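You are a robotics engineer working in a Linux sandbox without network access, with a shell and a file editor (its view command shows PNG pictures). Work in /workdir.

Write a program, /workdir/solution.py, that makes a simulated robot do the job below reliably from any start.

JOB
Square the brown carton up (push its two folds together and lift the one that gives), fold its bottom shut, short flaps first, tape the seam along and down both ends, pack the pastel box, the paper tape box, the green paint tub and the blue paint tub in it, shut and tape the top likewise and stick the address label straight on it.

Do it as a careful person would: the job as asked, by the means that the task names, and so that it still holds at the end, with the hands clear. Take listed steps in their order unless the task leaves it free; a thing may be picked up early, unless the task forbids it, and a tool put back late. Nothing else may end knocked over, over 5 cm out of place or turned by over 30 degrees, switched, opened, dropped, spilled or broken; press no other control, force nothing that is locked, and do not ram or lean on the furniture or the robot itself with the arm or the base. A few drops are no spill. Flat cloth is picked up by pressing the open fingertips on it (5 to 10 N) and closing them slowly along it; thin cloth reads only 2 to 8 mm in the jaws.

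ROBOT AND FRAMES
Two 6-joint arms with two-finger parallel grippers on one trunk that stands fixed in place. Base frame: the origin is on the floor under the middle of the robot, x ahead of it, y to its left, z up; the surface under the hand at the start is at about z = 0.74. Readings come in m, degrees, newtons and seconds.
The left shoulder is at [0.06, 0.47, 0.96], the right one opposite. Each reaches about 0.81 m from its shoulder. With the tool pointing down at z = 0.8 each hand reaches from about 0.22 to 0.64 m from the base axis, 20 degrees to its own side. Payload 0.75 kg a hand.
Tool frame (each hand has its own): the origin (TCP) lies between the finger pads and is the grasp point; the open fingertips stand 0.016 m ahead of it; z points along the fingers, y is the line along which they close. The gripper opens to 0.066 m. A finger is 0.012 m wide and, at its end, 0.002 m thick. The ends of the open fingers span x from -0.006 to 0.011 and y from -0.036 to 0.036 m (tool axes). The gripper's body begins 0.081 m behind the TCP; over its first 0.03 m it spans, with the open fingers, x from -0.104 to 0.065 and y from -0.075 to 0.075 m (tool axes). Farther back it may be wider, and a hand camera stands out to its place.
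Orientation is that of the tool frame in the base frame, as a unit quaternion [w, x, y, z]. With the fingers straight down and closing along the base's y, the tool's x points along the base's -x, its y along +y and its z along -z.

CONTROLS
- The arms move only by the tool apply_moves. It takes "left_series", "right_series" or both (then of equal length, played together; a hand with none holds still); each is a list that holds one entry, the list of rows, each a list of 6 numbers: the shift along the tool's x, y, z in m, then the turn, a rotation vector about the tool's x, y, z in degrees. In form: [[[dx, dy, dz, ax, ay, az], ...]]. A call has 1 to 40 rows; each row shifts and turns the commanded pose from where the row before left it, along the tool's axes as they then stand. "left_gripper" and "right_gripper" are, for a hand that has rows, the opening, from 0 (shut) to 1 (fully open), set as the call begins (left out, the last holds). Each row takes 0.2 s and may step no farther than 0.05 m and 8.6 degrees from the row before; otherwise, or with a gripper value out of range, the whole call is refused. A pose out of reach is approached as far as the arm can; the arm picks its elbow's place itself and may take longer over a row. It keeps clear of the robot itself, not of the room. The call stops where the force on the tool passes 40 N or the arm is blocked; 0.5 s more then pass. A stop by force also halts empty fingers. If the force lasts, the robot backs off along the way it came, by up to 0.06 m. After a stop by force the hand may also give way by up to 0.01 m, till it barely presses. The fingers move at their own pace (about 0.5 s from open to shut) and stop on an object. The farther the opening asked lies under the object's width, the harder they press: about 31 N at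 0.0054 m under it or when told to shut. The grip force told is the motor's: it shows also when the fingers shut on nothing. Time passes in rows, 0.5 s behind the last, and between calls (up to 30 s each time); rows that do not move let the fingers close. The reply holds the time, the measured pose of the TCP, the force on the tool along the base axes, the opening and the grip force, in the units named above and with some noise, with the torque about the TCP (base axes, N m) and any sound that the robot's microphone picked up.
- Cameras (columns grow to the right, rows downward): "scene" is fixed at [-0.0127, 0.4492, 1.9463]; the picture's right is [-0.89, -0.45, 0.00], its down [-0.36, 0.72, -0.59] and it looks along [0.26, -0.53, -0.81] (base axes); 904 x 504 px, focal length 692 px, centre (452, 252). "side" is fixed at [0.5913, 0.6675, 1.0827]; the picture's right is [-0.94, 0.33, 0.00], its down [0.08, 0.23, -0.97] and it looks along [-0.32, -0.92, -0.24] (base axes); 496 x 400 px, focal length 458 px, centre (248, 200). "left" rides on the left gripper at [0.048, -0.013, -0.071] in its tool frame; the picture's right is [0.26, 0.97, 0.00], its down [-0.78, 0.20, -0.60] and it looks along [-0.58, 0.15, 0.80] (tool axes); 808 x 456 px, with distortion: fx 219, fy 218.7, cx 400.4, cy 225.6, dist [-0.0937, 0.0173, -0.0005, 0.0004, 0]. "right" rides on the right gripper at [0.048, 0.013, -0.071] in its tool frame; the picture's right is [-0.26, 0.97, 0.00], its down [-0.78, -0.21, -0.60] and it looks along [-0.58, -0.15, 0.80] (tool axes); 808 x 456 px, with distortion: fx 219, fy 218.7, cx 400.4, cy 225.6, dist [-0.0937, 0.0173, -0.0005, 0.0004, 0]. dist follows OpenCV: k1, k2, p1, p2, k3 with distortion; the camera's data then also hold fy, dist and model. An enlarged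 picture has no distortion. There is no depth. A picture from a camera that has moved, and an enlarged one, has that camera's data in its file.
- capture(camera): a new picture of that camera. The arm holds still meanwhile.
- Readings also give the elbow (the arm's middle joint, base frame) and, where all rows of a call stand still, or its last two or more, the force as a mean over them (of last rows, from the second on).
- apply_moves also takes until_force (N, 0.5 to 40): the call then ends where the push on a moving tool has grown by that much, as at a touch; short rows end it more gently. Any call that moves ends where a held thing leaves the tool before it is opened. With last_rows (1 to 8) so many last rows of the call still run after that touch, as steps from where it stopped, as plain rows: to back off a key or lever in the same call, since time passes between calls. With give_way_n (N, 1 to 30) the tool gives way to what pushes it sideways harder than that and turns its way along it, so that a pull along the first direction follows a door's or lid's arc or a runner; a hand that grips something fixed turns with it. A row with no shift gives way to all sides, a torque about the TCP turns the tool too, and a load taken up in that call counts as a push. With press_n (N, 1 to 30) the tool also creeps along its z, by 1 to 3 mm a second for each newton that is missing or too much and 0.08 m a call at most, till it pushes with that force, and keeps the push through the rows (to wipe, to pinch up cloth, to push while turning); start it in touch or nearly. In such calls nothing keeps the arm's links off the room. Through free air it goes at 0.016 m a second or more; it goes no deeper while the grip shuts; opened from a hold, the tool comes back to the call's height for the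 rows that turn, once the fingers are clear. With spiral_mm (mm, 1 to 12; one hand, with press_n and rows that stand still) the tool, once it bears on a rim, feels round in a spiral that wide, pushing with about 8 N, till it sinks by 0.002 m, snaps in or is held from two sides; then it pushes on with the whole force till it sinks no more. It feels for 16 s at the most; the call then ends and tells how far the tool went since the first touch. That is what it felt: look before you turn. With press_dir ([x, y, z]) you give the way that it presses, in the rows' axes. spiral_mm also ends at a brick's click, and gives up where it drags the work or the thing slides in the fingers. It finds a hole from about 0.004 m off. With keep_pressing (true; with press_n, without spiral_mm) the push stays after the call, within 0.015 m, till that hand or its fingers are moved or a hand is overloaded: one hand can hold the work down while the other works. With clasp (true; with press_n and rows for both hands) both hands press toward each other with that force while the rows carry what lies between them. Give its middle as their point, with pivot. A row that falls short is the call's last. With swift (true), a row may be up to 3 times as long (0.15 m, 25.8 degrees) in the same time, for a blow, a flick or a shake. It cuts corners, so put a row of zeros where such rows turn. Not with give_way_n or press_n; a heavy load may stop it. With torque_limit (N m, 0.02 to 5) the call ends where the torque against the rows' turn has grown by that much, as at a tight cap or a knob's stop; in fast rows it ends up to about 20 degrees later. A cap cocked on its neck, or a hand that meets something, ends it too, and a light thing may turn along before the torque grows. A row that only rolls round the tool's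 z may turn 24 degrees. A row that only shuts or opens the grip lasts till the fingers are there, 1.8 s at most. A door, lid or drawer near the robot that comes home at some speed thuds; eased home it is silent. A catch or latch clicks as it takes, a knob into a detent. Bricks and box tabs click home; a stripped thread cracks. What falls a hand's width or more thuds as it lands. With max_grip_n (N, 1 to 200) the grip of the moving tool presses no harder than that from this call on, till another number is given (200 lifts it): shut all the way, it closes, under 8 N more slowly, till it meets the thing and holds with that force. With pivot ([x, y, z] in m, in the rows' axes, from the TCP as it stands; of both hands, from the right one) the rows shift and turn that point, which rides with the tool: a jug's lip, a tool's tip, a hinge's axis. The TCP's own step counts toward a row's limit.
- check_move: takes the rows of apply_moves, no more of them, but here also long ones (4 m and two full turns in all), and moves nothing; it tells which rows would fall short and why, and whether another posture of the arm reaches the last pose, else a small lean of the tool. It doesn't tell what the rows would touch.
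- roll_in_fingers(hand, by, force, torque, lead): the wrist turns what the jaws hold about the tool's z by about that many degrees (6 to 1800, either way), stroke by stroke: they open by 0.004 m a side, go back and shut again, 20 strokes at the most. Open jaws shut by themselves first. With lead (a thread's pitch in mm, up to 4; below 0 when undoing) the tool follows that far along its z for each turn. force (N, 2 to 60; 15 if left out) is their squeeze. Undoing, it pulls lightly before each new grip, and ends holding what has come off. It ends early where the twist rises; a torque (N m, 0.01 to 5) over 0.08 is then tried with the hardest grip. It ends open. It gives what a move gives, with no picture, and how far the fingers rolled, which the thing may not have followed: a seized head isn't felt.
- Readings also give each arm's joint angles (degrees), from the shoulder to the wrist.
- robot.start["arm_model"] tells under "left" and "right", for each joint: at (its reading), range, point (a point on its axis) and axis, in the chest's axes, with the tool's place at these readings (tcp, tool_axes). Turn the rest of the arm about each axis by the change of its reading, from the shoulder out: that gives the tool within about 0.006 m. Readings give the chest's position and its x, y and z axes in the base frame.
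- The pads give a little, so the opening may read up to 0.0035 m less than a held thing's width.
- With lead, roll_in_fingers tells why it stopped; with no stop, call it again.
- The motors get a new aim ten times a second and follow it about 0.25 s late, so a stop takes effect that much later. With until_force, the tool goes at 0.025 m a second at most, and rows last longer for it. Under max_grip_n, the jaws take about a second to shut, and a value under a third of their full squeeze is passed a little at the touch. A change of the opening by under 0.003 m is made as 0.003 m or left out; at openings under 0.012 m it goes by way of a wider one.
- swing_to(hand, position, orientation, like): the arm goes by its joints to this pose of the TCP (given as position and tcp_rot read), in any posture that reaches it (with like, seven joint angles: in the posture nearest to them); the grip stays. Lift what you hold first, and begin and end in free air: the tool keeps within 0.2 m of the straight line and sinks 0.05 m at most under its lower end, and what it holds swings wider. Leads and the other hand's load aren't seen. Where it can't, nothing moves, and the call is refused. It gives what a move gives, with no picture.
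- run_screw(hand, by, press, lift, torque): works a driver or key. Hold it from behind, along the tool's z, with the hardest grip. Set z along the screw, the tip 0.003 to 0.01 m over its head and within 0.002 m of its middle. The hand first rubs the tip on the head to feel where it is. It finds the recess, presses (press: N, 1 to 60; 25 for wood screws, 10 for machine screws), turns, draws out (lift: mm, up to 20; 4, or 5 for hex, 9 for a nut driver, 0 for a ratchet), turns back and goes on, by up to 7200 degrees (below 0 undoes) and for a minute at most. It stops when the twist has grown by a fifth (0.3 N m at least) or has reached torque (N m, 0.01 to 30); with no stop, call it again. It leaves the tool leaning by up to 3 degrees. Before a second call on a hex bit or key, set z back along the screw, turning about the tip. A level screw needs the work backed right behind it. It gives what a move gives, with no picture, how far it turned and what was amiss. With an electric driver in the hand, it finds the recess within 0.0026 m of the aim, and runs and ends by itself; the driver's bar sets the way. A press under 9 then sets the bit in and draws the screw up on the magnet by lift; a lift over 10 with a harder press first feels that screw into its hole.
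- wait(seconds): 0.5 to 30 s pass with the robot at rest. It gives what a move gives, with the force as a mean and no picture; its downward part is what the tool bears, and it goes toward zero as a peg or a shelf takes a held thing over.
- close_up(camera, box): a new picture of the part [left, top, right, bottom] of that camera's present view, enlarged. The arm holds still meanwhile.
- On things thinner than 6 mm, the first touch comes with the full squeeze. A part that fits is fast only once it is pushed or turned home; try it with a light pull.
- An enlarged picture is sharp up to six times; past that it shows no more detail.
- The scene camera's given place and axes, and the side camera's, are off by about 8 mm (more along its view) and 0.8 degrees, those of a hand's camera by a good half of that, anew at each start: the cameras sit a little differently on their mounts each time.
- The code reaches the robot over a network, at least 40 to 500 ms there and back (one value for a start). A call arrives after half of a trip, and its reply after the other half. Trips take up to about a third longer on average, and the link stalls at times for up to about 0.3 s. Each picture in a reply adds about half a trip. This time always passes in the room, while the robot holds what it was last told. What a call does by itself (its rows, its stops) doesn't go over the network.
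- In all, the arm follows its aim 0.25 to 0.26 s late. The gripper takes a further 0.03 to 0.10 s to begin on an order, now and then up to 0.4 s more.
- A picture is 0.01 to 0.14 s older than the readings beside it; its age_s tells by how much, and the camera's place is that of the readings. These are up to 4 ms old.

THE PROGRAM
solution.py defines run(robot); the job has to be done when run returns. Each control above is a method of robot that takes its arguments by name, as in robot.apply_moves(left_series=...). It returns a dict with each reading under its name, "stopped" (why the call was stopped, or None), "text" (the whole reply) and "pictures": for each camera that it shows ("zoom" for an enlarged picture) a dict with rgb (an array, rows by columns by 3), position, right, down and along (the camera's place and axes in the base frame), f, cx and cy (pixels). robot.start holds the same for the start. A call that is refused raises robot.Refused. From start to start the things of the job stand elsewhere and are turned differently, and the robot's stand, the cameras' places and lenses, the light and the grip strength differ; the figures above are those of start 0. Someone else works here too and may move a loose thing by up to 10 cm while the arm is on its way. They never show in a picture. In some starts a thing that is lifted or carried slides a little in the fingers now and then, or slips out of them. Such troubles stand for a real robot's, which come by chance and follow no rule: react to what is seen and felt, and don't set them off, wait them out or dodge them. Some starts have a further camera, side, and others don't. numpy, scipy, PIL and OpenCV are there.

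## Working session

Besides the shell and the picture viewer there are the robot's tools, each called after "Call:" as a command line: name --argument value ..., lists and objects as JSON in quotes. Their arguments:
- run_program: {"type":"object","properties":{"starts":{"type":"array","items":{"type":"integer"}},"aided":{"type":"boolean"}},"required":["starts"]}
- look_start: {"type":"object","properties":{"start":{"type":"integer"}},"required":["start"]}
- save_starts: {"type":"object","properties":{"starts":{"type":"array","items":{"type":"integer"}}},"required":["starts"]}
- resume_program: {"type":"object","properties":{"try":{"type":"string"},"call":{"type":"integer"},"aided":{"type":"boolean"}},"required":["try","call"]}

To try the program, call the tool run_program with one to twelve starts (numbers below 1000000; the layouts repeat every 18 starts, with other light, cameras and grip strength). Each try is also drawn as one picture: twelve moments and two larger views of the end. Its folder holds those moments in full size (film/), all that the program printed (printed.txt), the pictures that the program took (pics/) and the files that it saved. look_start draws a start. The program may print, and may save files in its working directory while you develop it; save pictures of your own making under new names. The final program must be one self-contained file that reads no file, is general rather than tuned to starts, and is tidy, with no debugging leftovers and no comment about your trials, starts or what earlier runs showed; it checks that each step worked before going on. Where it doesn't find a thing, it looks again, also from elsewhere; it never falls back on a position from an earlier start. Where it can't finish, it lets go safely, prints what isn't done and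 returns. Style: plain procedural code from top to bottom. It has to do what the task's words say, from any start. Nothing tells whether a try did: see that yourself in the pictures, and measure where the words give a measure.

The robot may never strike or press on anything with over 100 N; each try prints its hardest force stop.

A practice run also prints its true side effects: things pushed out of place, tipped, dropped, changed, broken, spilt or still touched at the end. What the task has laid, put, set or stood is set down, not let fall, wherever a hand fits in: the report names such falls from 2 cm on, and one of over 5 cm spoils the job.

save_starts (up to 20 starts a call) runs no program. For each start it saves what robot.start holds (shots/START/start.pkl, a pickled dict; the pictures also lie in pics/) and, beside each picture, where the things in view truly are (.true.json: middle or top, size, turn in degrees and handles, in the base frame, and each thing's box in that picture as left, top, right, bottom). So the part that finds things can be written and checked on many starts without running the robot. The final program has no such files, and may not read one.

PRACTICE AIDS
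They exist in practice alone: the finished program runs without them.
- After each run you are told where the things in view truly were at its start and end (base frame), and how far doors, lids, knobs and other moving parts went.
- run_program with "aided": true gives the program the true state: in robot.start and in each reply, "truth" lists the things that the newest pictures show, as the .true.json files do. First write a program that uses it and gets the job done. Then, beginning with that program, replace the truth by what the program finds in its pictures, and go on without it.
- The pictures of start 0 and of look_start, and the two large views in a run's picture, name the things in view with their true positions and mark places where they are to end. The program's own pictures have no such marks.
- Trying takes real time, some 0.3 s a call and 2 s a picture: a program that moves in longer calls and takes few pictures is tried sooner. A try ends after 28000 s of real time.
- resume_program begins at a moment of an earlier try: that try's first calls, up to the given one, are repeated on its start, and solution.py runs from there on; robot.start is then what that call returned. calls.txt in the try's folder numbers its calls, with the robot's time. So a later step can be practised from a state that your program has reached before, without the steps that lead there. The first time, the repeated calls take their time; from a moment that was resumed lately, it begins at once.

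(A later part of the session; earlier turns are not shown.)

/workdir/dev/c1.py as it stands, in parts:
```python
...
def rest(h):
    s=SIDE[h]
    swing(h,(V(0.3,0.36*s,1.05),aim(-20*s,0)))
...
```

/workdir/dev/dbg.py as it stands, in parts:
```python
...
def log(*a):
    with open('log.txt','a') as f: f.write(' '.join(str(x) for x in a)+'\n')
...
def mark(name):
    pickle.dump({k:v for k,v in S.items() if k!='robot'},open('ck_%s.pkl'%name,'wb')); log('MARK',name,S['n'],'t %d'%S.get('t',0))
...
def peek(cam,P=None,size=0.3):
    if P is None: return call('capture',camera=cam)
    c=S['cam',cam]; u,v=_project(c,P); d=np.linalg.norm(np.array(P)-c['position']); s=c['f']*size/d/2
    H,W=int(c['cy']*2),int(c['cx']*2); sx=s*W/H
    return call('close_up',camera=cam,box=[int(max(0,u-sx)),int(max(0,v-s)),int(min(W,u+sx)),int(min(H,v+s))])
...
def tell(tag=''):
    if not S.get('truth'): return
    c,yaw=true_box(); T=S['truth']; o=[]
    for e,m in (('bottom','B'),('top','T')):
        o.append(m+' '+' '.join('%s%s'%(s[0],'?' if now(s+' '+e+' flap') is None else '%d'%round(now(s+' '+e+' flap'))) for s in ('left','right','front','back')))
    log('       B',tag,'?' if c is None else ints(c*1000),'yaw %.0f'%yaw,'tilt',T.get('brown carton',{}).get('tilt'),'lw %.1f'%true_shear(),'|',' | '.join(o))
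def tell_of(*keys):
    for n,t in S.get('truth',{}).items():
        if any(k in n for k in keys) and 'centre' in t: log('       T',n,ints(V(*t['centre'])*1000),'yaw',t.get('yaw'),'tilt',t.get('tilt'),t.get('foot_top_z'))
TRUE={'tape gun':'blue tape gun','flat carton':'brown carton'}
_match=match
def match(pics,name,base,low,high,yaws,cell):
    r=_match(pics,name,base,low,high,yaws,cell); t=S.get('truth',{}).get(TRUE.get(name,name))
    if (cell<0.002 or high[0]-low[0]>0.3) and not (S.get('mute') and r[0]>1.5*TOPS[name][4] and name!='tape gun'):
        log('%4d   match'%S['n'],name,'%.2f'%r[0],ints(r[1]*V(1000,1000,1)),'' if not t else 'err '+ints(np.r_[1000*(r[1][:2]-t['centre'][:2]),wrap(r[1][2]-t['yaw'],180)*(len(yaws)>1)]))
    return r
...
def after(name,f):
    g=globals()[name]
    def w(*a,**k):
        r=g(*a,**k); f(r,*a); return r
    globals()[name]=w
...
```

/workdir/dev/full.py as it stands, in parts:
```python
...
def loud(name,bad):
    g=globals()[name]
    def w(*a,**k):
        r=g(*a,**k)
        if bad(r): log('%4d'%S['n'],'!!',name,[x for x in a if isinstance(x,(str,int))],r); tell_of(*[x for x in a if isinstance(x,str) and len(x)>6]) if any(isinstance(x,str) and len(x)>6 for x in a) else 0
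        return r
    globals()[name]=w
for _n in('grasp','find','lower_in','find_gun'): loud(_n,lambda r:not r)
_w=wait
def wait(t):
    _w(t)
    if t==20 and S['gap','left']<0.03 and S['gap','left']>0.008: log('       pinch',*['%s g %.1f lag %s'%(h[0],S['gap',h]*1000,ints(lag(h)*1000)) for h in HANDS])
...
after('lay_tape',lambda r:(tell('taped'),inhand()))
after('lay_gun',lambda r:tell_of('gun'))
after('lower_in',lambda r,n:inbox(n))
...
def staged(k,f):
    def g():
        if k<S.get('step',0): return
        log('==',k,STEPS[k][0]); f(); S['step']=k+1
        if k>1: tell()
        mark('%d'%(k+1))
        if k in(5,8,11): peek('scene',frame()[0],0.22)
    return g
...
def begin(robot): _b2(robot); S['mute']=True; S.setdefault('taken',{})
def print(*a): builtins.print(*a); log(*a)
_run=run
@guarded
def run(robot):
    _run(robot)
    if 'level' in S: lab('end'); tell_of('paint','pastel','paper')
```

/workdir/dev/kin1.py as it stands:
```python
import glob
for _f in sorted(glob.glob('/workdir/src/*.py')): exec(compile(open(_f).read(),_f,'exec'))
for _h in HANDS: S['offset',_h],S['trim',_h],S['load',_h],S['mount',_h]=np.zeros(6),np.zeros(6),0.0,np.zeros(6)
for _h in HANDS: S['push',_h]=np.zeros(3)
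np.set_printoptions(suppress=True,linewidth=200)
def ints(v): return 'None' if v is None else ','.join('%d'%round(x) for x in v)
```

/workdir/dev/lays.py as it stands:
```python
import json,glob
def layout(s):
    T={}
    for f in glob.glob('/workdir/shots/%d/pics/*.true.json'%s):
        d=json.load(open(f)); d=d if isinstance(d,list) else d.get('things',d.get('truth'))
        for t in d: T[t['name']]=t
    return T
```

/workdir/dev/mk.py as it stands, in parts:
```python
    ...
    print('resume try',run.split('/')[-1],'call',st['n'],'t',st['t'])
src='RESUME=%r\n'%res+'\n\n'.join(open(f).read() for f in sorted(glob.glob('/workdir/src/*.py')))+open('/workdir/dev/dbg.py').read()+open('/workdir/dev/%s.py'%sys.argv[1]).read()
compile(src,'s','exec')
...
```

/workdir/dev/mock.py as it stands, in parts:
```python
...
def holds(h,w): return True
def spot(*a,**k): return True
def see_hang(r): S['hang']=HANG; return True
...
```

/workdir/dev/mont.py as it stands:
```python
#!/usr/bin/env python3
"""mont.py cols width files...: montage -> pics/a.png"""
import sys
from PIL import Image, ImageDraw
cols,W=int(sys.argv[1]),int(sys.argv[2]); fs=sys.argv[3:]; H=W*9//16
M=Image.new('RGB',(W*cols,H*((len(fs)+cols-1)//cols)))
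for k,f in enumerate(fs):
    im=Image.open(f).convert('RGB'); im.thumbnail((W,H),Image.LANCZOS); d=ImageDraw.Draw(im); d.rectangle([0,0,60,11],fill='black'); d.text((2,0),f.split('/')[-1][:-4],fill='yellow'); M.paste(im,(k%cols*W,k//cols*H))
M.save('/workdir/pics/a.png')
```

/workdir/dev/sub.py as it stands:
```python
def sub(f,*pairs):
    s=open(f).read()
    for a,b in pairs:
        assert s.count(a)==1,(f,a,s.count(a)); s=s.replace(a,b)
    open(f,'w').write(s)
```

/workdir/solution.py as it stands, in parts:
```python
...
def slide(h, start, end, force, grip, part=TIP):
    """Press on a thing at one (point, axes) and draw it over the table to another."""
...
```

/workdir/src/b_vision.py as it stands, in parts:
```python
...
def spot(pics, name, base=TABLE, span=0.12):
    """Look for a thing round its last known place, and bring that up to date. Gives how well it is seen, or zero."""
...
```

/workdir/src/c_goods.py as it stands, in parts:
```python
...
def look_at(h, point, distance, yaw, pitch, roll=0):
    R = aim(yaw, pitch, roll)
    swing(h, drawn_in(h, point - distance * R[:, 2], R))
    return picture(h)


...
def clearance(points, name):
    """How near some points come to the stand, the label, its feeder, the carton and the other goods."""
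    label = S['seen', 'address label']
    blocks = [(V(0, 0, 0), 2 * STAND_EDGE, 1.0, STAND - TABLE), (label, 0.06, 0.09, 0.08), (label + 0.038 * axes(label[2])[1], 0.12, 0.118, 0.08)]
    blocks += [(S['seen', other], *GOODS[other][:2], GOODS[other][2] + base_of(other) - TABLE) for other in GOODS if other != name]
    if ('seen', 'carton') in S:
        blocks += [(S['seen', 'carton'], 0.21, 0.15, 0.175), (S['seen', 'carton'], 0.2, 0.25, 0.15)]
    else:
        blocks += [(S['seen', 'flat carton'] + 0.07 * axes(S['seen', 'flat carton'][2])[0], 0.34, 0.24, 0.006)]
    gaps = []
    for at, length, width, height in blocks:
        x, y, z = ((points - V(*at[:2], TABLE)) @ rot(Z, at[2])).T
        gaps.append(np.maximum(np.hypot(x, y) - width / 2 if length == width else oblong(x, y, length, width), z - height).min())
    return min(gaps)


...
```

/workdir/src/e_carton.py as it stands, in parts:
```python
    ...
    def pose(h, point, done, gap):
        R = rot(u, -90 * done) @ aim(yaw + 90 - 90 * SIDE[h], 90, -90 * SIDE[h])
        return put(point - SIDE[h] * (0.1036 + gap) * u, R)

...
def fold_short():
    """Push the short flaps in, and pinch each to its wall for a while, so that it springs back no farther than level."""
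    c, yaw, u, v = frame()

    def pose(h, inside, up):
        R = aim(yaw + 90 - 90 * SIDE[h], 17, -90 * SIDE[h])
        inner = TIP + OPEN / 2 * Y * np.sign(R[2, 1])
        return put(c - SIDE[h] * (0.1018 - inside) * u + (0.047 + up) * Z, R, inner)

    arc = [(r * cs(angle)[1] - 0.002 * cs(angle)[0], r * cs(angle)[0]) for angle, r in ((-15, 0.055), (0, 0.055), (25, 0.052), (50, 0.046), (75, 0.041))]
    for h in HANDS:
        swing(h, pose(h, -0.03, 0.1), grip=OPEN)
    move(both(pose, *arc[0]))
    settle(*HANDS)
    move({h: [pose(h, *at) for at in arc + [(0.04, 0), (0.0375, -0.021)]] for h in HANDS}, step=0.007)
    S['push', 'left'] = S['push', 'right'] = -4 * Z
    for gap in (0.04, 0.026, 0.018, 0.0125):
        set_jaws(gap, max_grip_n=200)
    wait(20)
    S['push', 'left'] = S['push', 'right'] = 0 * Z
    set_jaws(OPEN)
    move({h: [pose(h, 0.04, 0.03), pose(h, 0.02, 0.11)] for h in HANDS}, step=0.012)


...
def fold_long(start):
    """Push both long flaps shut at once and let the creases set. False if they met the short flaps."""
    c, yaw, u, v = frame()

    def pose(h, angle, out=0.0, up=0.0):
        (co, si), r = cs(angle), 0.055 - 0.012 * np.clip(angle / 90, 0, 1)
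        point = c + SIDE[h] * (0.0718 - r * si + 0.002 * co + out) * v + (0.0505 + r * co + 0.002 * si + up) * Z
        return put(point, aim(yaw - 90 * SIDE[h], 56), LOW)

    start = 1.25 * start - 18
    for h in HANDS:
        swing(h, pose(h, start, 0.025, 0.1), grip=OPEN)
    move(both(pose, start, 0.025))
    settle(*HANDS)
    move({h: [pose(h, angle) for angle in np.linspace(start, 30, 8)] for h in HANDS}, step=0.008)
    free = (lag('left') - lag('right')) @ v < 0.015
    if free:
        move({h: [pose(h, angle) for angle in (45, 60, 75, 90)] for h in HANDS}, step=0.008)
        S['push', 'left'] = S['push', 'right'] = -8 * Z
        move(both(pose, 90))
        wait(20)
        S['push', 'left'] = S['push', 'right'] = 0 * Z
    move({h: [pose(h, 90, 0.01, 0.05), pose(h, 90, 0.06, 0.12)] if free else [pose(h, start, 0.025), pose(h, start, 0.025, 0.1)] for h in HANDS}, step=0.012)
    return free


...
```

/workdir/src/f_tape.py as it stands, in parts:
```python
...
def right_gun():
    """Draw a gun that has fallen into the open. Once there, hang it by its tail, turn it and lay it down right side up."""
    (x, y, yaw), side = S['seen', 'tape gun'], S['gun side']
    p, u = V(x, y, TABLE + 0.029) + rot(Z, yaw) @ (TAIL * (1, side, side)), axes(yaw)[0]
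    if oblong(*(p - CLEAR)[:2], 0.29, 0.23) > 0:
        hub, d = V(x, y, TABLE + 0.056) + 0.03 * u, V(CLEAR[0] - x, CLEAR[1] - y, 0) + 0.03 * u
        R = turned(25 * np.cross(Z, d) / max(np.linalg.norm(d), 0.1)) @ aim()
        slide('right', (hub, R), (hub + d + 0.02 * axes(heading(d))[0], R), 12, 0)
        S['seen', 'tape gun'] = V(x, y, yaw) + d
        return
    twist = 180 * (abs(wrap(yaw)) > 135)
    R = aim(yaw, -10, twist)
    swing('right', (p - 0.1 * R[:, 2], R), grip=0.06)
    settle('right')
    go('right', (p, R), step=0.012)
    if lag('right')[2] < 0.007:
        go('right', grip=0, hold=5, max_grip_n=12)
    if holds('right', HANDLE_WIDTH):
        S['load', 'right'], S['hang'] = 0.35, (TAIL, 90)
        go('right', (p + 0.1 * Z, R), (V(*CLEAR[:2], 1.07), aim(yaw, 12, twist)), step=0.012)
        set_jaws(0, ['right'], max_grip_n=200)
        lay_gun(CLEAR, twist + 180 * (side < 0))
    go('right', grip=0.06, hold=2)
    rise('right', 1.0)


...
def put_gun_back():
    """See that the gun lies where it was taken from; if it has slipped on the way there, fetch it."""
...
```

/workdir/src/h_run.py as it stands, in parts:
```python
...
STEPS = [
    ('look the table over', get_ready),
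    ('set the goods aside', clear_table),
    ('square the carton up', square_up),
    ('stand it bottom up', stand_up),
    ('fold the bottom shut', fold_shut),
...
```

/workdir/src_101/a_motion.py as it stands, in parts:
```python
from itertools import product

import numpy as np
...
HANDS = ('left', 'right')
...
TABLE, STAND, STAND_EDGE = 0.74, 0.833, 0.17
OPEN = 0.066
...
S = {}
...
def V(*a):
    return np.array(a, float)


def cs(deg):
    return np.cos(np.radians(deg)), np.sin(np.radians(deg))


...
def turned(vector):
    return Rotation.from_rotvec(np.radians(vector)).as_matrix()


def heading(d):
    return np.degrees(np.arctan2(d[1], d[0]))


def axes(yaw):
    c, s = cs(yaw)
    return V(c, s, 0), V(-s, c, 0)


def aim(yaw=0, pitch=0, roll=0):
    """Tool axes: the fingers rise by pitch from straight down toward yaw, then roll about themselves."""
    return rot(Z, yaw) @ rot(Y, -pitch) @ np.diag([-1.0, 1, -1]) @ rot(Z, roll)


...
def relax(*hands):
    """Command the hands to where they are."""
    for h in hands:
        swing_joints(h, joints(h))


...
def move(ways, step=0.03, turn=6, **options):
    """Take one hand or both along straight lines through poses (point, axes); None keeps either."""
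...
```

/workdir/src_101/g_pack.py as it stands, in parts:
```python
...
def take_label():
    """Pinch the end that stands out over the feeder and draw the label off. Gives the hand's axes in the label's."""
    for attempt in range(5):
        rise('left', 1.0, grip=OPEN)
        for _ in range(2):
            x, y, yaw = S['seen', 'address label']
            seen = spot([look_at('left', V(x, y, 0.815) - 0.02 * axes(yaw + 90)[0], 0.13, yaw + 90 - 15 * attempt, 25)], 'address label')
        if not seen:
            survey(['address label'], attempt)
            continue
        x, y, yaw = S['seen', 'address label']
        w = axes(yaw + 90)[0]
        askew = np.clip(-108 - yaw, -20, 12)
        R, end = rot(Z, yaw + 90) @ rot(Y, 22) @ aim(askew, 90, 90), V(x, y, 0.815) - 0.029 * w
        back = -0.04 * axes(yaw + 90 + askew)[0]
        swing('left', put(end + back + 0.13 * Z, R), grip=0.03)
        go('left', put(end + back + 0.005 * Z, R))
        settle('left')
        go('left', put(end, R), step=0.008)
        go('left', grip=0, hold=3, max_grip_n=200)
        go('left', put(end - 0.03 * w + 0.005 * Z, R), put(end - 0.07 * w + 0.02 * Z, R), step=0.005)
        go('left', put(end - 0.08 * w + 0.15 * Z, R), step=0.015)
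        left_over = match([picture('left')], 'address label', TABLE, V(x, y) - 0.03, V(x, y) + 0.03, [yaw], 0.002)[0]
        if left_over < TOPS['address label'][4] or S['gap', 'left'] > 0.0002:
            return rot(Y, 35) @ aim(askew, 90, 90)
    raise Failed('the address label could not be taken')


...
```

```bash
cd /workdir && python3 - <<'EOF'
exec(open('/workdir/dev/sub.py').read())
sub('/workdir/src/f_tape.py',
('''        R = turned(25 * np.cross(Z, d) / max(np.linalg.norm(d), 0.1)) @ aim()
        slide('right', (hub, R), (hub + d + 0.02 * axes(heading(d))[0], R), 12, 0)
''','''        lean = turned(np.clip(250 * V(-d[1], d[0], 0), (-25, 0, 0), 25))
        slide('right', (hub, lean @ aim()), (hub + d + 0.02 * axes(heading(d))[0], aim()), 12, 0)
'''))
sub('/workdir/dev/full.py',
("""after('lay_gun',lambda r:tell_of('gun'))""","""after('lay_gun',lambda r,*a:tell_of('gun'))
after('right_gun',lambda r:(wait(0.5),log('%4d !! right_gun'%S['n']),peek('scene',V(0.4,-0.5,0.78),0.45),tell_of('gun')))"""),
("for _n in('grasp','find','lower_in','find_gun'): loud(_n,lambda r:not r)","for _n in('grasp','find','lower_in','find_gun'): loud(_n,(lambda r:not r and 'level' in S) if _n=='find_gun' else lambda r:not r)"),
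("""        mark('%d'%(k+1))
        if k in(5,8,11)""","""        mark('%d'%(k+1-(k>6)) if k not in(6,13) else 'g%d'%k)
        if k in(5,9,12)"""))
sub('/workdir/dev/dbg.py',("TRUE={'tape gun':'blue tape gun',","TRUE={'tape gun':'blue tape gun','fallen gun':'blue tape gun',"),
("    if (cell<0.002 or high[0]-low[0]>0.3) and not","    if (cell<0.002 or high[0]-low[0]>0.3 and 'gun' not in name) and not (name=='fallen gun' and r[0]<0.33) and not"))
EOF
python3 dev/t32.py 400 2>&1 | tail -n +8 | head -30; cat dev/sum.py; cat dev/lids.py dev/tails.py
cat > dev/fg3.py <<'EOF'
exec(open('/workdir/dev/full.py').read()) if 0 else None
EOF
python3 - <<'EOF'
s=open('/workdir/dev/full.py').read()
s=s[:s.index('_run=run')]+'''
@guarded
def run(robot):
    begin(robot); wait(0.5); relax(*HANDS); S['gap','left']=OPEN
    S['load','right']=0.0; S['push','left']=S['push','right']=0*Z; S['gun side']=1
    S['gun home']=S['seen','tape gun']; log('home',S['gun home']); tell_of('gun')
    put_gun_back(); tell_of('gun'); mark('a')
    rest('right'); tell()
'''
open('/workdir/dev/fg3.py','w').write(s)
EOF
python3 dev/mk.py fg3 101_start127 5
```

```text
#!/usr/bin/env python3
"""sum.py RUN: the notable lines of each log of a run"""
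import sys,glob,re
for d in sorted(glob.glob('/workdir/runs/%s_*'%sys.argv[1].zfill(3)),key=lambda d:int(d.split('start')[1])):
    try: L=open(d+'/log.txt').read().split('\n')
    except Exception: print(d,'no log'); continue
    print('#####',d.split('/')[-1]); o=[]
    for l in L:
        s=re.sub(r'\s+',' ',l).strip()
        if s.startswith('MARK'): o.append('[%s@%s]'%tuple(s.split()[1:3]))
        elif s.startswith('B short'): o.append('short('+' '.join(re.findall(r'[BT] (l\S+ r\S+)',s))+')')
        elif 'lay_tape' in s: o.append('tape'+s.split('->')[1].replace(' ',''))
        elif ' roll ' in ' '+s and s.split()[1]=='roll': o.append(s.split()[3].replace('-','.'))
        elif 'held thing left' in s: o.append('~'+s.split()[0])
        elif '>>' in s and 'heard' in s and 'stopped' not in s:
            w=set(s.split('heard:')[1].replace(',',' ').split())-{'rip','snap'}
            if w: o.append('%s:%s'%(s.split()[0],'+'.join(w)))
        elif '>>' in s: o.append('\n   '+s[:130]+'\n')
        elif '!!' in s: o.append('!'+s.split()[0]+' '+' '.join(s.split()[2:]).replace("'",''))
        elif re.match(r'(Stopped|The hands|Traceback|File|\w+Error|END)',s) or ' label end' in s: o.append('\n   '+s[:200])
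        elif '-> None' in s or '-> False' in s: o.append('!'+s[:50])
    print(' '.join(o))
import sys
exec(open('/workdir/dev/off.py').read())
ims=[]
for run in sys.argv[1:]:
    try: state(run,'12')
    except Exception: state(run,'11')
    f=sorted(glob.glob('/workdir/runs/%s/pics/*_right.png'%run))[-1]
    pic=load(f); c,yaw,u,v=frame()
    a,b=np.meshgrid(np.arange(-0.12,0.12,0.0006),np.arange(-0.085,0.085,0.0006))
    im=np.clip(cv2.remap(pic['rgb'],np.float32(project(pic,c+LID*Z+a[...,None]*u-b[...,None]*v)),None,cv2.INTER_LINEAR),0,255).astype(np.uint8).copy()
    cv2.putText(im,run,(2,12),0,0.45,(255,0,0),1); ims.append(im)
while len(ims)%3: ims.append(0*ims[0])
cv2.imwrite('/workdir/pics/a.png',np.vstack([np.hstack(ims[k:k+3]) for k in range(0,len(ims),3)])[...,::-1])
import sys
exec(open('/workdir/dev/off.py').read())
rows=[]
for run in sys.argv[1:]:
    fs=sorted(glob.glob('/workdir/runs/%s/pics/*_zoom.png'%run)); ims=[]
    for f,ck in ((fs[0],'6'),(fs[-1],'12')):
        try: state(run,ck)
        except Exception: continue
        d=raw(f); mount=S['mount','scene']
        K=np.array([[d['f'],0,d['cx']],[0,d['f'],d['cy']],[0,0,1]]); pic=dict(name='scene',K=K,told=(np.array(d['position']),np.c_[d['right'],d['down'],d['along']])); place(pic)
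        c,yaw,u,v=frame()
        a,b=np.meshgrid(np.arange(-0.075,0.075,0.001),np.arange(-0.02,0.11,0.001))
        im=cv2.remap(d['rgb'],np.float32(project(pic,c+LID*Z-0.1036*u-a[...,None]*v-b[...,None]*Z)),None,cv2.INTER_LINEAR).astype(np.float32)
        im=np.clip(im*200/np.percentile(im[40:110,10:140,0],60),0,255).astype(np.uint8).copy()
        for k in range(11): cv2.line(im,(0,20+10*k),(8 if k%5 else 20,20+10*k),(255,0,0),1)
        cv2.putText(im,run[:3]+' '+run[9:]+' '+ck,(2,12),0,0.4,(255,0,0),1); ims.append(im)
    rows+=ims+[0*rows[0] if rows else 0*ims[0]]*(2-len(ims))
while len(rows)%8: rows.append(0*rows[0])
cv2.imwrite('/workdir/pics/a.png',np.vstack([np.hstack(rows[k:k+8]) for k in range(0,len(rows),8)])[...,::-1])
resume try 101_start127 call 308 t 788.5
```

Call:
resume_program --try "101_start127" --call 373 --aided true

```text
start 127: the program ran to its end; ended at 1128 s after 64 calls; force stops 0; side effects: kit paint green is still touched; kit paint blue is still touched; kit pastels is still touched; kit tapes is still touched; picture: runs/102_start127/film.png
truly, at the start (base frame, m): brown carton middle [0.293, -0.127, 0.742], turned -77.0 degrees; pastel box middle [0.24, 0.058, 0.75], turned -165.0 degrees; brown carton inside top [0.249, -0.137, 0.813], turned -77.0 degrees; paper tape box middle [0.33, 0.217, 0.755], turned 84.0 degrees; green paint tub middle [0.213, 0.155, 0.76], turned 11.0 degrees; blue paint tub middle [0.399, 0.085, 0.76], turned 95.0 degrees; address label middle [0.492, 0.073, 0.815], turned -83.0 degrees; brown carton back top flap middle [0.408, -0.244, 0.751], turned to 0.0 degrees (shut 90.0, open 0.0); brown carton right top flap middle [0.411, -0.274, 0.744], turned to -0.0 degrees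 (shut 90.0, open 0.0); brown carton back wall middle [0.324, -0.263, 0.751], turned to 178.0 degrees (shut 90.0, open 0.0); brown carton front top flap middle [0.377, -0.108, 0.742], turned to 0.0 degrees (shut 90.0, open 0.0); brown carton left top flap middle [0.366, -0.079, 0.748], turned to 0.0 degrees (shut 90.0, open 0.0); brown carton back bottom flap middle [0.24, -0.283, 0.751], turned to 0.0 degrees (shut 90.0, open 0.0); brown carton left wall middle [0.286, -0.098, 0.748], turned to 2.0 degrees (shut 90.0, open 0.0); label feeder middle [0.53, 0.078, 0.777], turned -83.0 degrees; brown carton front bottom flap middle [0.209, -0.146, 0.742], turned to 0.0 degrees (shut 90.0, open 0.0)
truly, at the end (base frame, m): brown carton middle [0.29, -0.193, 0.861], turned -16.0 degrees; pastel box middle [0.021, 0.041, 0.843], turned -93.0 degrees; brown carton inside top [0.31, -0.124, 0.906], turned -16.0 degrees; paper tape box middle [0.106, 0.042, 0.848], turned 90.0 degrees; green paint tub middle [0.026, -0.066, 0.853], turned 1.0 degrees; blue paint tub middle [0.104, -0.07, 0.853], turned 62.0 degrees; address label middle [0.492, 0.073, 0.815], turned -83.0 degrees; brown carton back bottom flap middle [0.326, -0.091, 0.912], turned to 90.4 degrees (shut 90.0, open 0.0); brown carton back wall middle [0.336, -0.057, 0.861], turned to 92.7 degrees (shut 90.0, open 0.0); brown carton right bottom flap middle [0.377, -0.142, 0.906], turned to 94.4 degrees (shut 90.0, open 0.0); brown carton left bottom flap middle [0.248, -0.108, 0.903], turned to 98.3 degrees (shut 90.0, open 0.0); brown carton front bottom flap middle [0.3, -0.159, 0.912], turned to 90.4 degrees (shut 90.0, open 0.0); brown carton right wall middle [0.411, -0.153, 0.861], turned to 87.3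 degrees (shut 90.0, open 0.0); brown carton left wall middle [0.215, -0.097, 0.861], turned to 87.3 degrees (shut 90.0, open 0.0); brown carton back top flap middle [0.335, -0.057, 0.775], turned to 1.3 degrees (shut 90.0, open 0.0); brown carton right top flap middle [0.411, -0.153, 0.779], turned to -0.0 degrees (shut 90.0, open 0.0)
truly, parts that move: brown carton back top flap turns from 90 (shut) to 0 (open) degrees: 0 at the start, -0.4 to 4.3 on the way, 1.3 at the end; brown carton right top flap turns from 90 (shut) to 0 (open) degrees: -0 at the start, -0 to -0 on the way, -0 at the end; brown carton back wall turns from 90 (shut) to 0 (open) degrees: 178 at the start, 48.3 to 178 on the way, 92.7 at the end; brown carton front top flap turns from 90 (shut) to 0 (open) degrees: 0 at the start, -2.5 to 1.5 on the way, -1.6 at the end; brown carton left top flap turns from 90 (shut) to 0 (open) degrees: 0 at the start, 0 to 0 on the way, 0 at the end; brown carton back bottom flap turns from 90 (shut) to 0 (open) degrees: 0 at the start, 0 to 90.5 on the way, 90.4 at the end; brown carton left wall turns from 90 (shut) to 0 (open) degrees: 2 at the start, 2 to 131.7 on the way, 87.3 at the end; brown carton front bottom flap turns from 90 (shut) to 0 (open) degrees: 0 at the start, -0.6 to 90.6 on the way, 90.4 at the end
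```

```bash
cd /workdir && cut -c1-170 runs/102_start127/log.txt; rm -f pics/a.png; python3 dev/mont.py 3 500 runs/102_start127/pics/*_zoom.png
```

```text
home [ 0.375 -0.469 24.   ]
 313   match tape gun 0.23 245,-488,61 err 14,-5,-17
 318   match tape gun 0.23 239,-492,63 err 8,-9,-15
 327 !! right_gun
       T blue tape gun 451,-427,767 yaw 78.0 tilt 176 [0.727, 0.808]
 328 !! find_gun [0] False
 333   match tape gun 0.20 458,-428,57 err 7,-1,-21
       T blue tape gun 446,-462,769 yaw 20.0 tilt 0 [0.74, 0.798]
 348 !! right_gun
       T blue tape gun 446,-462,769 yaw 20.0 tilt 0 [0.74, 0.798]
 349 !! find_gun [1] False
 351   match tape gun 0.65 447,-459,21 err 1,3,1
 354   match tape gun 0.69 447,-460,21 err 1,2,1
 361   fit 0.81 -59,-16 -0.0 52.2
 361 see_hang -> True
        hang -59,-15,-5 52.2
       T blue tape gun 373,-473,769 yaw 23.0 tilt 0 [0.74, 0.798]
 369   match tape gun 0.69 375,-470,25 err 2,3,2
       T blue tape gun 373,-473,769 yaw 23.0 tilt 0 [0.74, 0.798]
MARK a 369 t 1115
       B  313,-125,861 yaw -16 tilt 90 lw 87.3 | B l98 r94 f90 b90 | T l? r0 f? b1
END call 372 t 1127
```

View /workdir/pics/a.png

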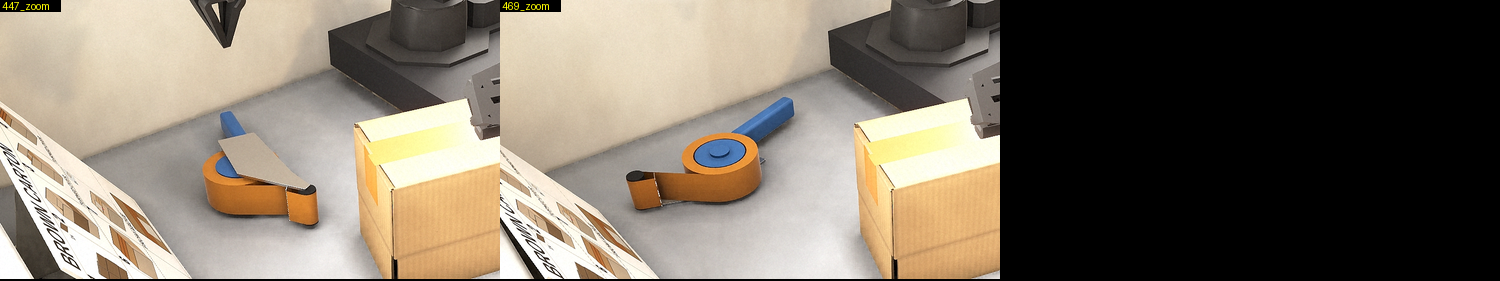

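```bash
cd /workdir; cat src/d_square.py; awk 'length>135 {print FILENAME": "FNR": "length}' src/*.py; cat dev/final.py
```

```text
# ------------------------------------------------------ squaring the carton

def both(pose, *args):
    return {h: pose(h, *args) for h in HANDS}


def look_round(middle, attempt, hands=HANDS):
    """Pictures of the carton from both sides and from the scene camera."""
    for h in hands:
        rise(h, middle[2] + 0.16)
    views = {h: aim(-(65 + 12 * attempt) * SIDE[h], 38) for h in hands}
    for h, R in views.items():
        swing(h, drawn_in(h, middle - R @ V(-0.05, 0, 0.27 + 0.01 * attempt), R), grip=OPEN)
    return [picture(name) for name in hands + ('scene',)]


def find_lying(shears):
    """The middle of the wall that the carton lies on, its yaw and how far the carton stands open."""
    for attempt in range(4):
        at = S['seen', 'flat carton']
        pics = look_round(V(*at[:2], TABLE + 0.05) + 0.04 * axes(at[2])[0], attempt)
        flat = spot_flat(pics, at[2] + np.arange(-45, 46, 5))
        starts = [(*(flat if shear < 10 else at), shear) for shear in shears]
        if attempt:
            tube = match(pics, 'carton', TABLE + 0.07, at[:2] - 0.13, at[:2] + 0.13, at[2] + np.arange(70, 111, 10), 0.006)[1]
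            starts += [(*at, 2), (*flat, 20), (*tube[:2], tube[2] - 90, 85), (*tube[:2], at[2], 55)]
        fits = [fit(pics, lambda x: lying(*x), start, [0.01, 0.02, 5, 15], 'tan', (25, 15, 8, 4, 3)) for start in starts]
        (x, y, yaw, shear), share = max(fits, key=lambda found: found[1])
        if share > 0.5 - 0.04 * attempt:
            S['seen', 'flat carton'] = V(x, y, yaw)
            return V(x, y, TABLE), yaw, shear
    raise Failed('the carton was not made out')


def turn_flat(start, end):
    """Press on the flat carton with both hands and take its middle from one place (x, y, yaw) to another."""
    def pose(h, done, up=0.0):
        x, y, yaw = start + (end - start) * done
        point = V(x, y, TABLE + 0.0075 + up) + (0.02 + 0.085 * SIDE[h]) * axes(yaw - (start[2] + end[2]) / 2)[1]
        return put(point, aim(-75 * SIDE[h], 12 + 0.8 * reach_pitch(h, point), -90 * SIDE[h]))

    for h in HANDS:
        swing(h, drawn_in(h, *pose(h, 0, 0.12)), grip=0)
    move(both(pose, 0, 0.012))
    settle(*HANDS)
    move(both(pose, 0), step=0.005)
    S['push', 'left'] = S['push', 'right'] = -8 * Z
    move(both(pose, 0))
    move({h: [pose(h, done) for done in np.linspace(0, 1, 6)] for h in HANDS}, step=0.008)
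    S['push', 'left'] = S['push', 'right'] = 0 * Z
    move(both(pose, 1, 0.04), step=0.01)


def bring_flat():
    """Draw and turn the flat carton to where both arms reach its folds, clear of the label and the gun."""
    label, gun = S['seen', 'address label'], S['seen', 'tape gun']
    y = min(-0.2, label[1] - 0.27) if label[0] < 0.5 else -0.2
    target = V(0.32, max(y, gun[1] + 0.28), -90)
    for attempt in range(9):
        c, yaw, shear = find_lying([2])
        start = V(*(c + 0.07 * axes(yaw)[0])[:2], wrap(yaw + 90) - 90)
        far, turn = np.linalg.norm(target[:2] - start[:2]), target[2] - start[2]
        if far < 0.02 and abs(turn) < 4 or attempt == 8 or shear > 10:
            return c, yaw
        end = target + 0.02 * X * (abs(turn) > 45)
        if far > 0.035:
            end[2] = start[2] + np.clip(turn, -25, 25)
            rest('left')
            slide('right', (V(*start[:2], TABLE + 0.0075), aim(start[2] - end[2])), (V(*end[:2], TABLE + 0.0075), aim(0)), 8, OPEN)
        else:
            end[2] = start[2] + np.clip(turn + 2 * np.sign(turn), -47, 47)
            turn_flat(start, end)
        S['seen', 'flat carton'] = end - 0.07 * axes(end[2])[0]


def at_fold(h, c, yaw, shear, out=0.0, up=0.0):
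    """The edge of the shut fingertips in the crease of a fold. Past square the carton rises on its left."""
    (u, v), tilt = axes(yaw), np.clip(0.7 * (shear - 90), 0, 30)
    if h == 'left':
        (co, si), length, R = cs(180 - tilt), 0.2, aim(yaw, 40 + 1.5 * tilt, -90)
    else:
        (co, si), length, R = cs(shear - tilt), 0.14, aim(yaw + 180, 30 + 0.3 * shear, 90)
    fold = c - 0.01 * v + (0.1 + length * co - SIDE[h] * out) * u + (0.0036 + length * si - 0.0005 * SIDE[h] + up) * Z
    return put(fold, R, TIP + 0.002 * Y * np.sign(R[2, 1]))


def push_folds(c, yaw, shear, attempt):
    """Push the two folds together and lift the right one, on past square, since the card springs back."""
    u = axes(yaw)[0]
    up = {'left': (0, 0, 0.001, -0.001)[attempt % 4], 'right': (0, 0.0015, 0, -0.0015)[attempt % 4]}
    pose = lambda h, angle, out=0.0, above=0.0: at_fold(h, c, yaw, angle, out, above + up[h])
    arc = lambda angles: {h: [pose(h, angle) for angle in angles] for h in HANDS}
    for h in HANDS:
        swing(h, pose(h, shear, 0.025, 0.08), grip=0)
    move(both(pose, shear, 0.015, 0.008), max_grip_n=200)
    move(both(pose, shear, 0.008), step=0.004)
    settle(*HANDS, within=0.0008)
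    move(both(pose, shear, -0.001), step=0.003)
    gives, blocked = True, {h: 0 * Z for h in HANDS}
    if shear < 12:
        for force, shear in ((5, 2), (9, 2), (14, 2), (14, 7), (10, 14), (6, 25), (3, 35), (0, 42)):
            for h in HANDS:
                S['push', h] = (1, 1.1, 0.9)[attempt % 3] * force * SIDE[h] * u
            stopped = move({h: (pose(h, shear)[0] + force / 14 * blocked[h], pose(h, shear)[1]) for h in HANDS}, step=0.004, hold=1)
            apart = (lag('right') - lag('left')) @ u
            gives = not stopped and -0.013 < apart < 0.008
            if not gives:
                break
            if force == 9:
                blocked = {h: max(lag(h)[2], 0) * Z - SIDE[h] * max(apart / 2, 0) * u for h in HANDS}
    S['push', 'left'] = S['push', 'right'] = 0 * Z
    if gives:
        move(arc(np.r_[np.arange(shear + 5, 90, 8), 95, 103, 111, 119, 126, 133]), step=0.008)
        wait(45)
        move(arc([126, 119, 111, 103, 96, 90, 82]), step=0.008)
    elif shear > 10:
        move(arc(np.linspace(shear, 2, 5)[1:]), step=0.005)
    away = lambda h, out, up: (goal(h)[0] - out * SIDE[h] * u + up * Z, None)
    move({h: [away(h, 0.03, 0.005), away(h, 0.06, 0.08)] for h in HANDS}, step=0.012)


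def square_up():
    shear = 2
    for attempt in range(8):
        if shear < 10:
            c, yaw = bring_flat()
        push_folds(c, yaw, shear, attempt)
        c, yaw, shear = S['tube'] = find_lying([80, 2, 20, 50])
        if shear > 70:
            return
    raise Failed('the carton did not stay square')
src/c_goods.py: 109: 146
src/e_carton.py: 96: 153
src/e_carton.py: 153: 157
src/g_pack.py: 66: 137
#!/usr/bin/env python3
"""solution.py = src/*.py alone"""
import glob
src='\n\n'.join(open(f).read() for f in sorted(glob.glob('/workdir/src/*.py')))
compile(src,'s','exec'); open('/workdir/solution.py','w').write(src)
print(len(src.split('\n')),'lines; longest',max(map(len,src.split('\n'))))
```

```bash
cd /workdir && python3 - <<'EOF'
exec(open('/workdir/dev/sub.py').read())
sub('/workdir/src/a_motion.py',
('''from itertools import product
''','''"""Square a flat carton up, fold and tape its bottom, pack it, fold and tape its top and stick the label on.

The steps are listed in STEPS, at the end. Lengths are in m, angles in degrees and forces in N; a pose is a point and
the tool's axes, a place on the table is x, y and yaw. S holds what is known so far: each arm's calibration, goal and
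readings, and where each thing was last seen.
"""
from itertools import product
'''))
sub('/workdir/src/c_goods.py',
('''    blocks = [(V(0, 0, 0), 2 * STAND_EDGE, 1.0, STAND - TABLE), (label, 0.06, 0.09, 0.08), (label + 0.038 * axes(label[2])[1], 0.12, 0.118, 0.08)]
''','''    feeder = label + 0.038 * axes(label[2])[1]
    blocks = [(V(0, 0, 0), 2 * STAND_EDGE, 1.0, STAND - TABLE), (label, 0.06, 0.09, 0.08), (feeder, 0.12, 0.118, 0.08)]
'''))
sub('/workdir/src/e_carton.py',
('''    arc = [(r * cs(angle)[1] - 0.002 * cs(angle)[0], r * cs(angle)[0]) for angle, r in ((-15, 0.055), (0, 0.055), (25, 0.052), (50, 0.046), (75, 0.041))]
''','''    spiral = (-15, 0.055), (0, 0.055), (25, 0.052), (50, 0.046), (75, 0.041)
    arc = [(r * cs(angle)[1] - 0.002 * cs(angle)[0], r * cs(angle)[0]) for angle, r in spiral]
'''),
('''    move({h: [pose(h, 90, 0.01, 0.05), pose(h, 90, 0.06, 0.12)] if free else [pose(h, start, 0.025), pose(h, start, 0.025, 0.1)] for h in HANDS}, step=0.012)
''','''    away = [(90, 0.01, 0.05), (90, 0.06, 0.12)] if free else [(start, 0.025), (start, 0.025, 0.1)]
    move({h: [pose(h, *at) for at in away] for h in HANDS}, step=0.012)
'''))
sub('/workdir/src/g_pack.py',
('''            seen = spot([look_at('left', V(x, y, 0.815) - 0.02 * axes(yaw + 90)[0], 0.13, yaw + 90 - 15 * attempt, 25)], 'address label')
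''','''            pic = look_at('left', V(x, y, 0.815) - 0.02 * axes(yaw + 90)[0], 0.13, yaw + 90 - 15 * attempt, 25)
            seen = spot([pic], 'address label')
'''))
EOF
python3 dev/t21.py 2>&1 | tail -30 | cut -c1-170; python3 dev/mk.py full
```

```text
[  0.31  -0.12 -15.  ] [  0.342  -0.13  -27.   ]
push_folds     l str 443 lim q2 23 q5 22 jump 10 z 738 l11 10 l13 17 | r str 373 lim q3 35 q5 35 jump 7 z 745 gun -6
stand_up       l str 468 lim q2 19 q5 28 jump 10 z 755 kit 7 l11 11 | r str 301 lim q2 25 q5 60 jump 8 z 754 gun 0
find_carton    l str 406 lim q3 70 q5 40 jump 0 z 1022 | r str 262 lim q3 37 q5 66 jump 0 z 1022
fold_short     l str 557 lim q2 34 q5 44 jump 6 z 865 | r str 382 lim q3 39 q5 45 jump 6 z 865
find_carton    l str 538 lim q2 46 q5 40 jump 8 z 997 | r str 371 lim q3 37 q5 64 jump 7 z 996
bring_carton   l str 394 lim q3 67 q5 39 jump 4 z 1022 | r str 453 lim q3 40 q5 59 jump 10 z 933
fold_long      l str 508 lim q2 34 q5 42 jump 6 z 910 | r str 299 lim q3 31 q5 30 jump 8 z 910
find_carton    l str 501 lim q2 50 q5 39 jump 7 z 1022 | r str 284 lim q3 40 q5 48 jump 8 z 1022
take_gun       FAILED the tape gun could not be taken ['take_gun:121']
find_carton    l str 394 lim q3 67 q5 39 jump 0 z 1022
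Traceback (most recent call last):
  File "/workdir/dev/t21.py", line 14, in <module>
    S['seen','tape gun']=V(0.41,-0.55,10); T(take_gun,B=NG); T(find_carton,95,52,('left',)); T(lay_tape); T(lay_gun,B=NG); T(find_carton,0,0)
                                                                                             ~^^^^^^^^^^
  File "/workdir/dev/t21.py", line 11, in <lambda>
    T=lambda f,*a,**k:trial(f.__name__,f,*a,blocks=k.get('B',B)); NG={k:v for k,v in B.items() if k!='gun'}
                      ~~~~~^^^^^^^^^^^^^^^^^^^^^^^^^^^^^^^^^^^^^
  File "<string>", line 54, in trial
  File "/workdir/src/f_tape.py", line 267, in lay_tape
    whole = tape_far_end() and tape_lid((0.086, 93), (0.063, 87), (0.04, 82))
            ~~~~~~~~~~~~^^
  File "/workdir/src/f_tape.py", line 217, in tape_far_end
    swing('right', gun_pose(0.13, 0.06, 100, -0.13))
                   ~~~~~~~~^^^^^^^^^^^^^^^^^^^^^^^^
  File "/workdir/src/f_tape.py", line 165, in gun_pose
    G, (held, swung) = np.c_[x, y, np.cross(x, y)], S['hang']
                                                    ~^^^^^^^^
KeyError: 'hang'
```

```bash
cd /workdir && sed -i "s/^def spot(\*a,\*\*k): return True/def spot(p,n,*a,**k): return float(n!='fallen gun')/" dev/mock.py && sed -i "s/T(lay_gun,B=NG)/T(lay_gun,S['gun home'],B=NG)/g" dev/t21.py && python3 dev/t21.py 2>&1 | tail -n +10 | cut -c1-150 | head -24
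```

```text
take_gun       FAILED the right arm has no way to [ 0.355 -0.475  0.767] ['take_gun:113', 'go:252']
find_carton    l str 394 lim q3 67 q5 39 jump 0 z 1022
lay_tape       l str 581 lim q2 26 q5 42 jump 12 z 911 | r str 578 lim q6 25 q5 19 jump 7 z 761 pole 144 gun -33
Traceback (most recent call last):
  File "/workdir/dev/t21.py", line 14, in <module>
    S['seen','tape gun']=V(0.41,-0.55,10); T(take_gun,B=NG); T(find_carton,95,52,('left',)); T(lay_tape); T(lay_gun,S['gun home'],B=NG); T(find_carton
                                                                                                                    ~^^^^^^^^^^^^
KeyError: 'gun home'
```

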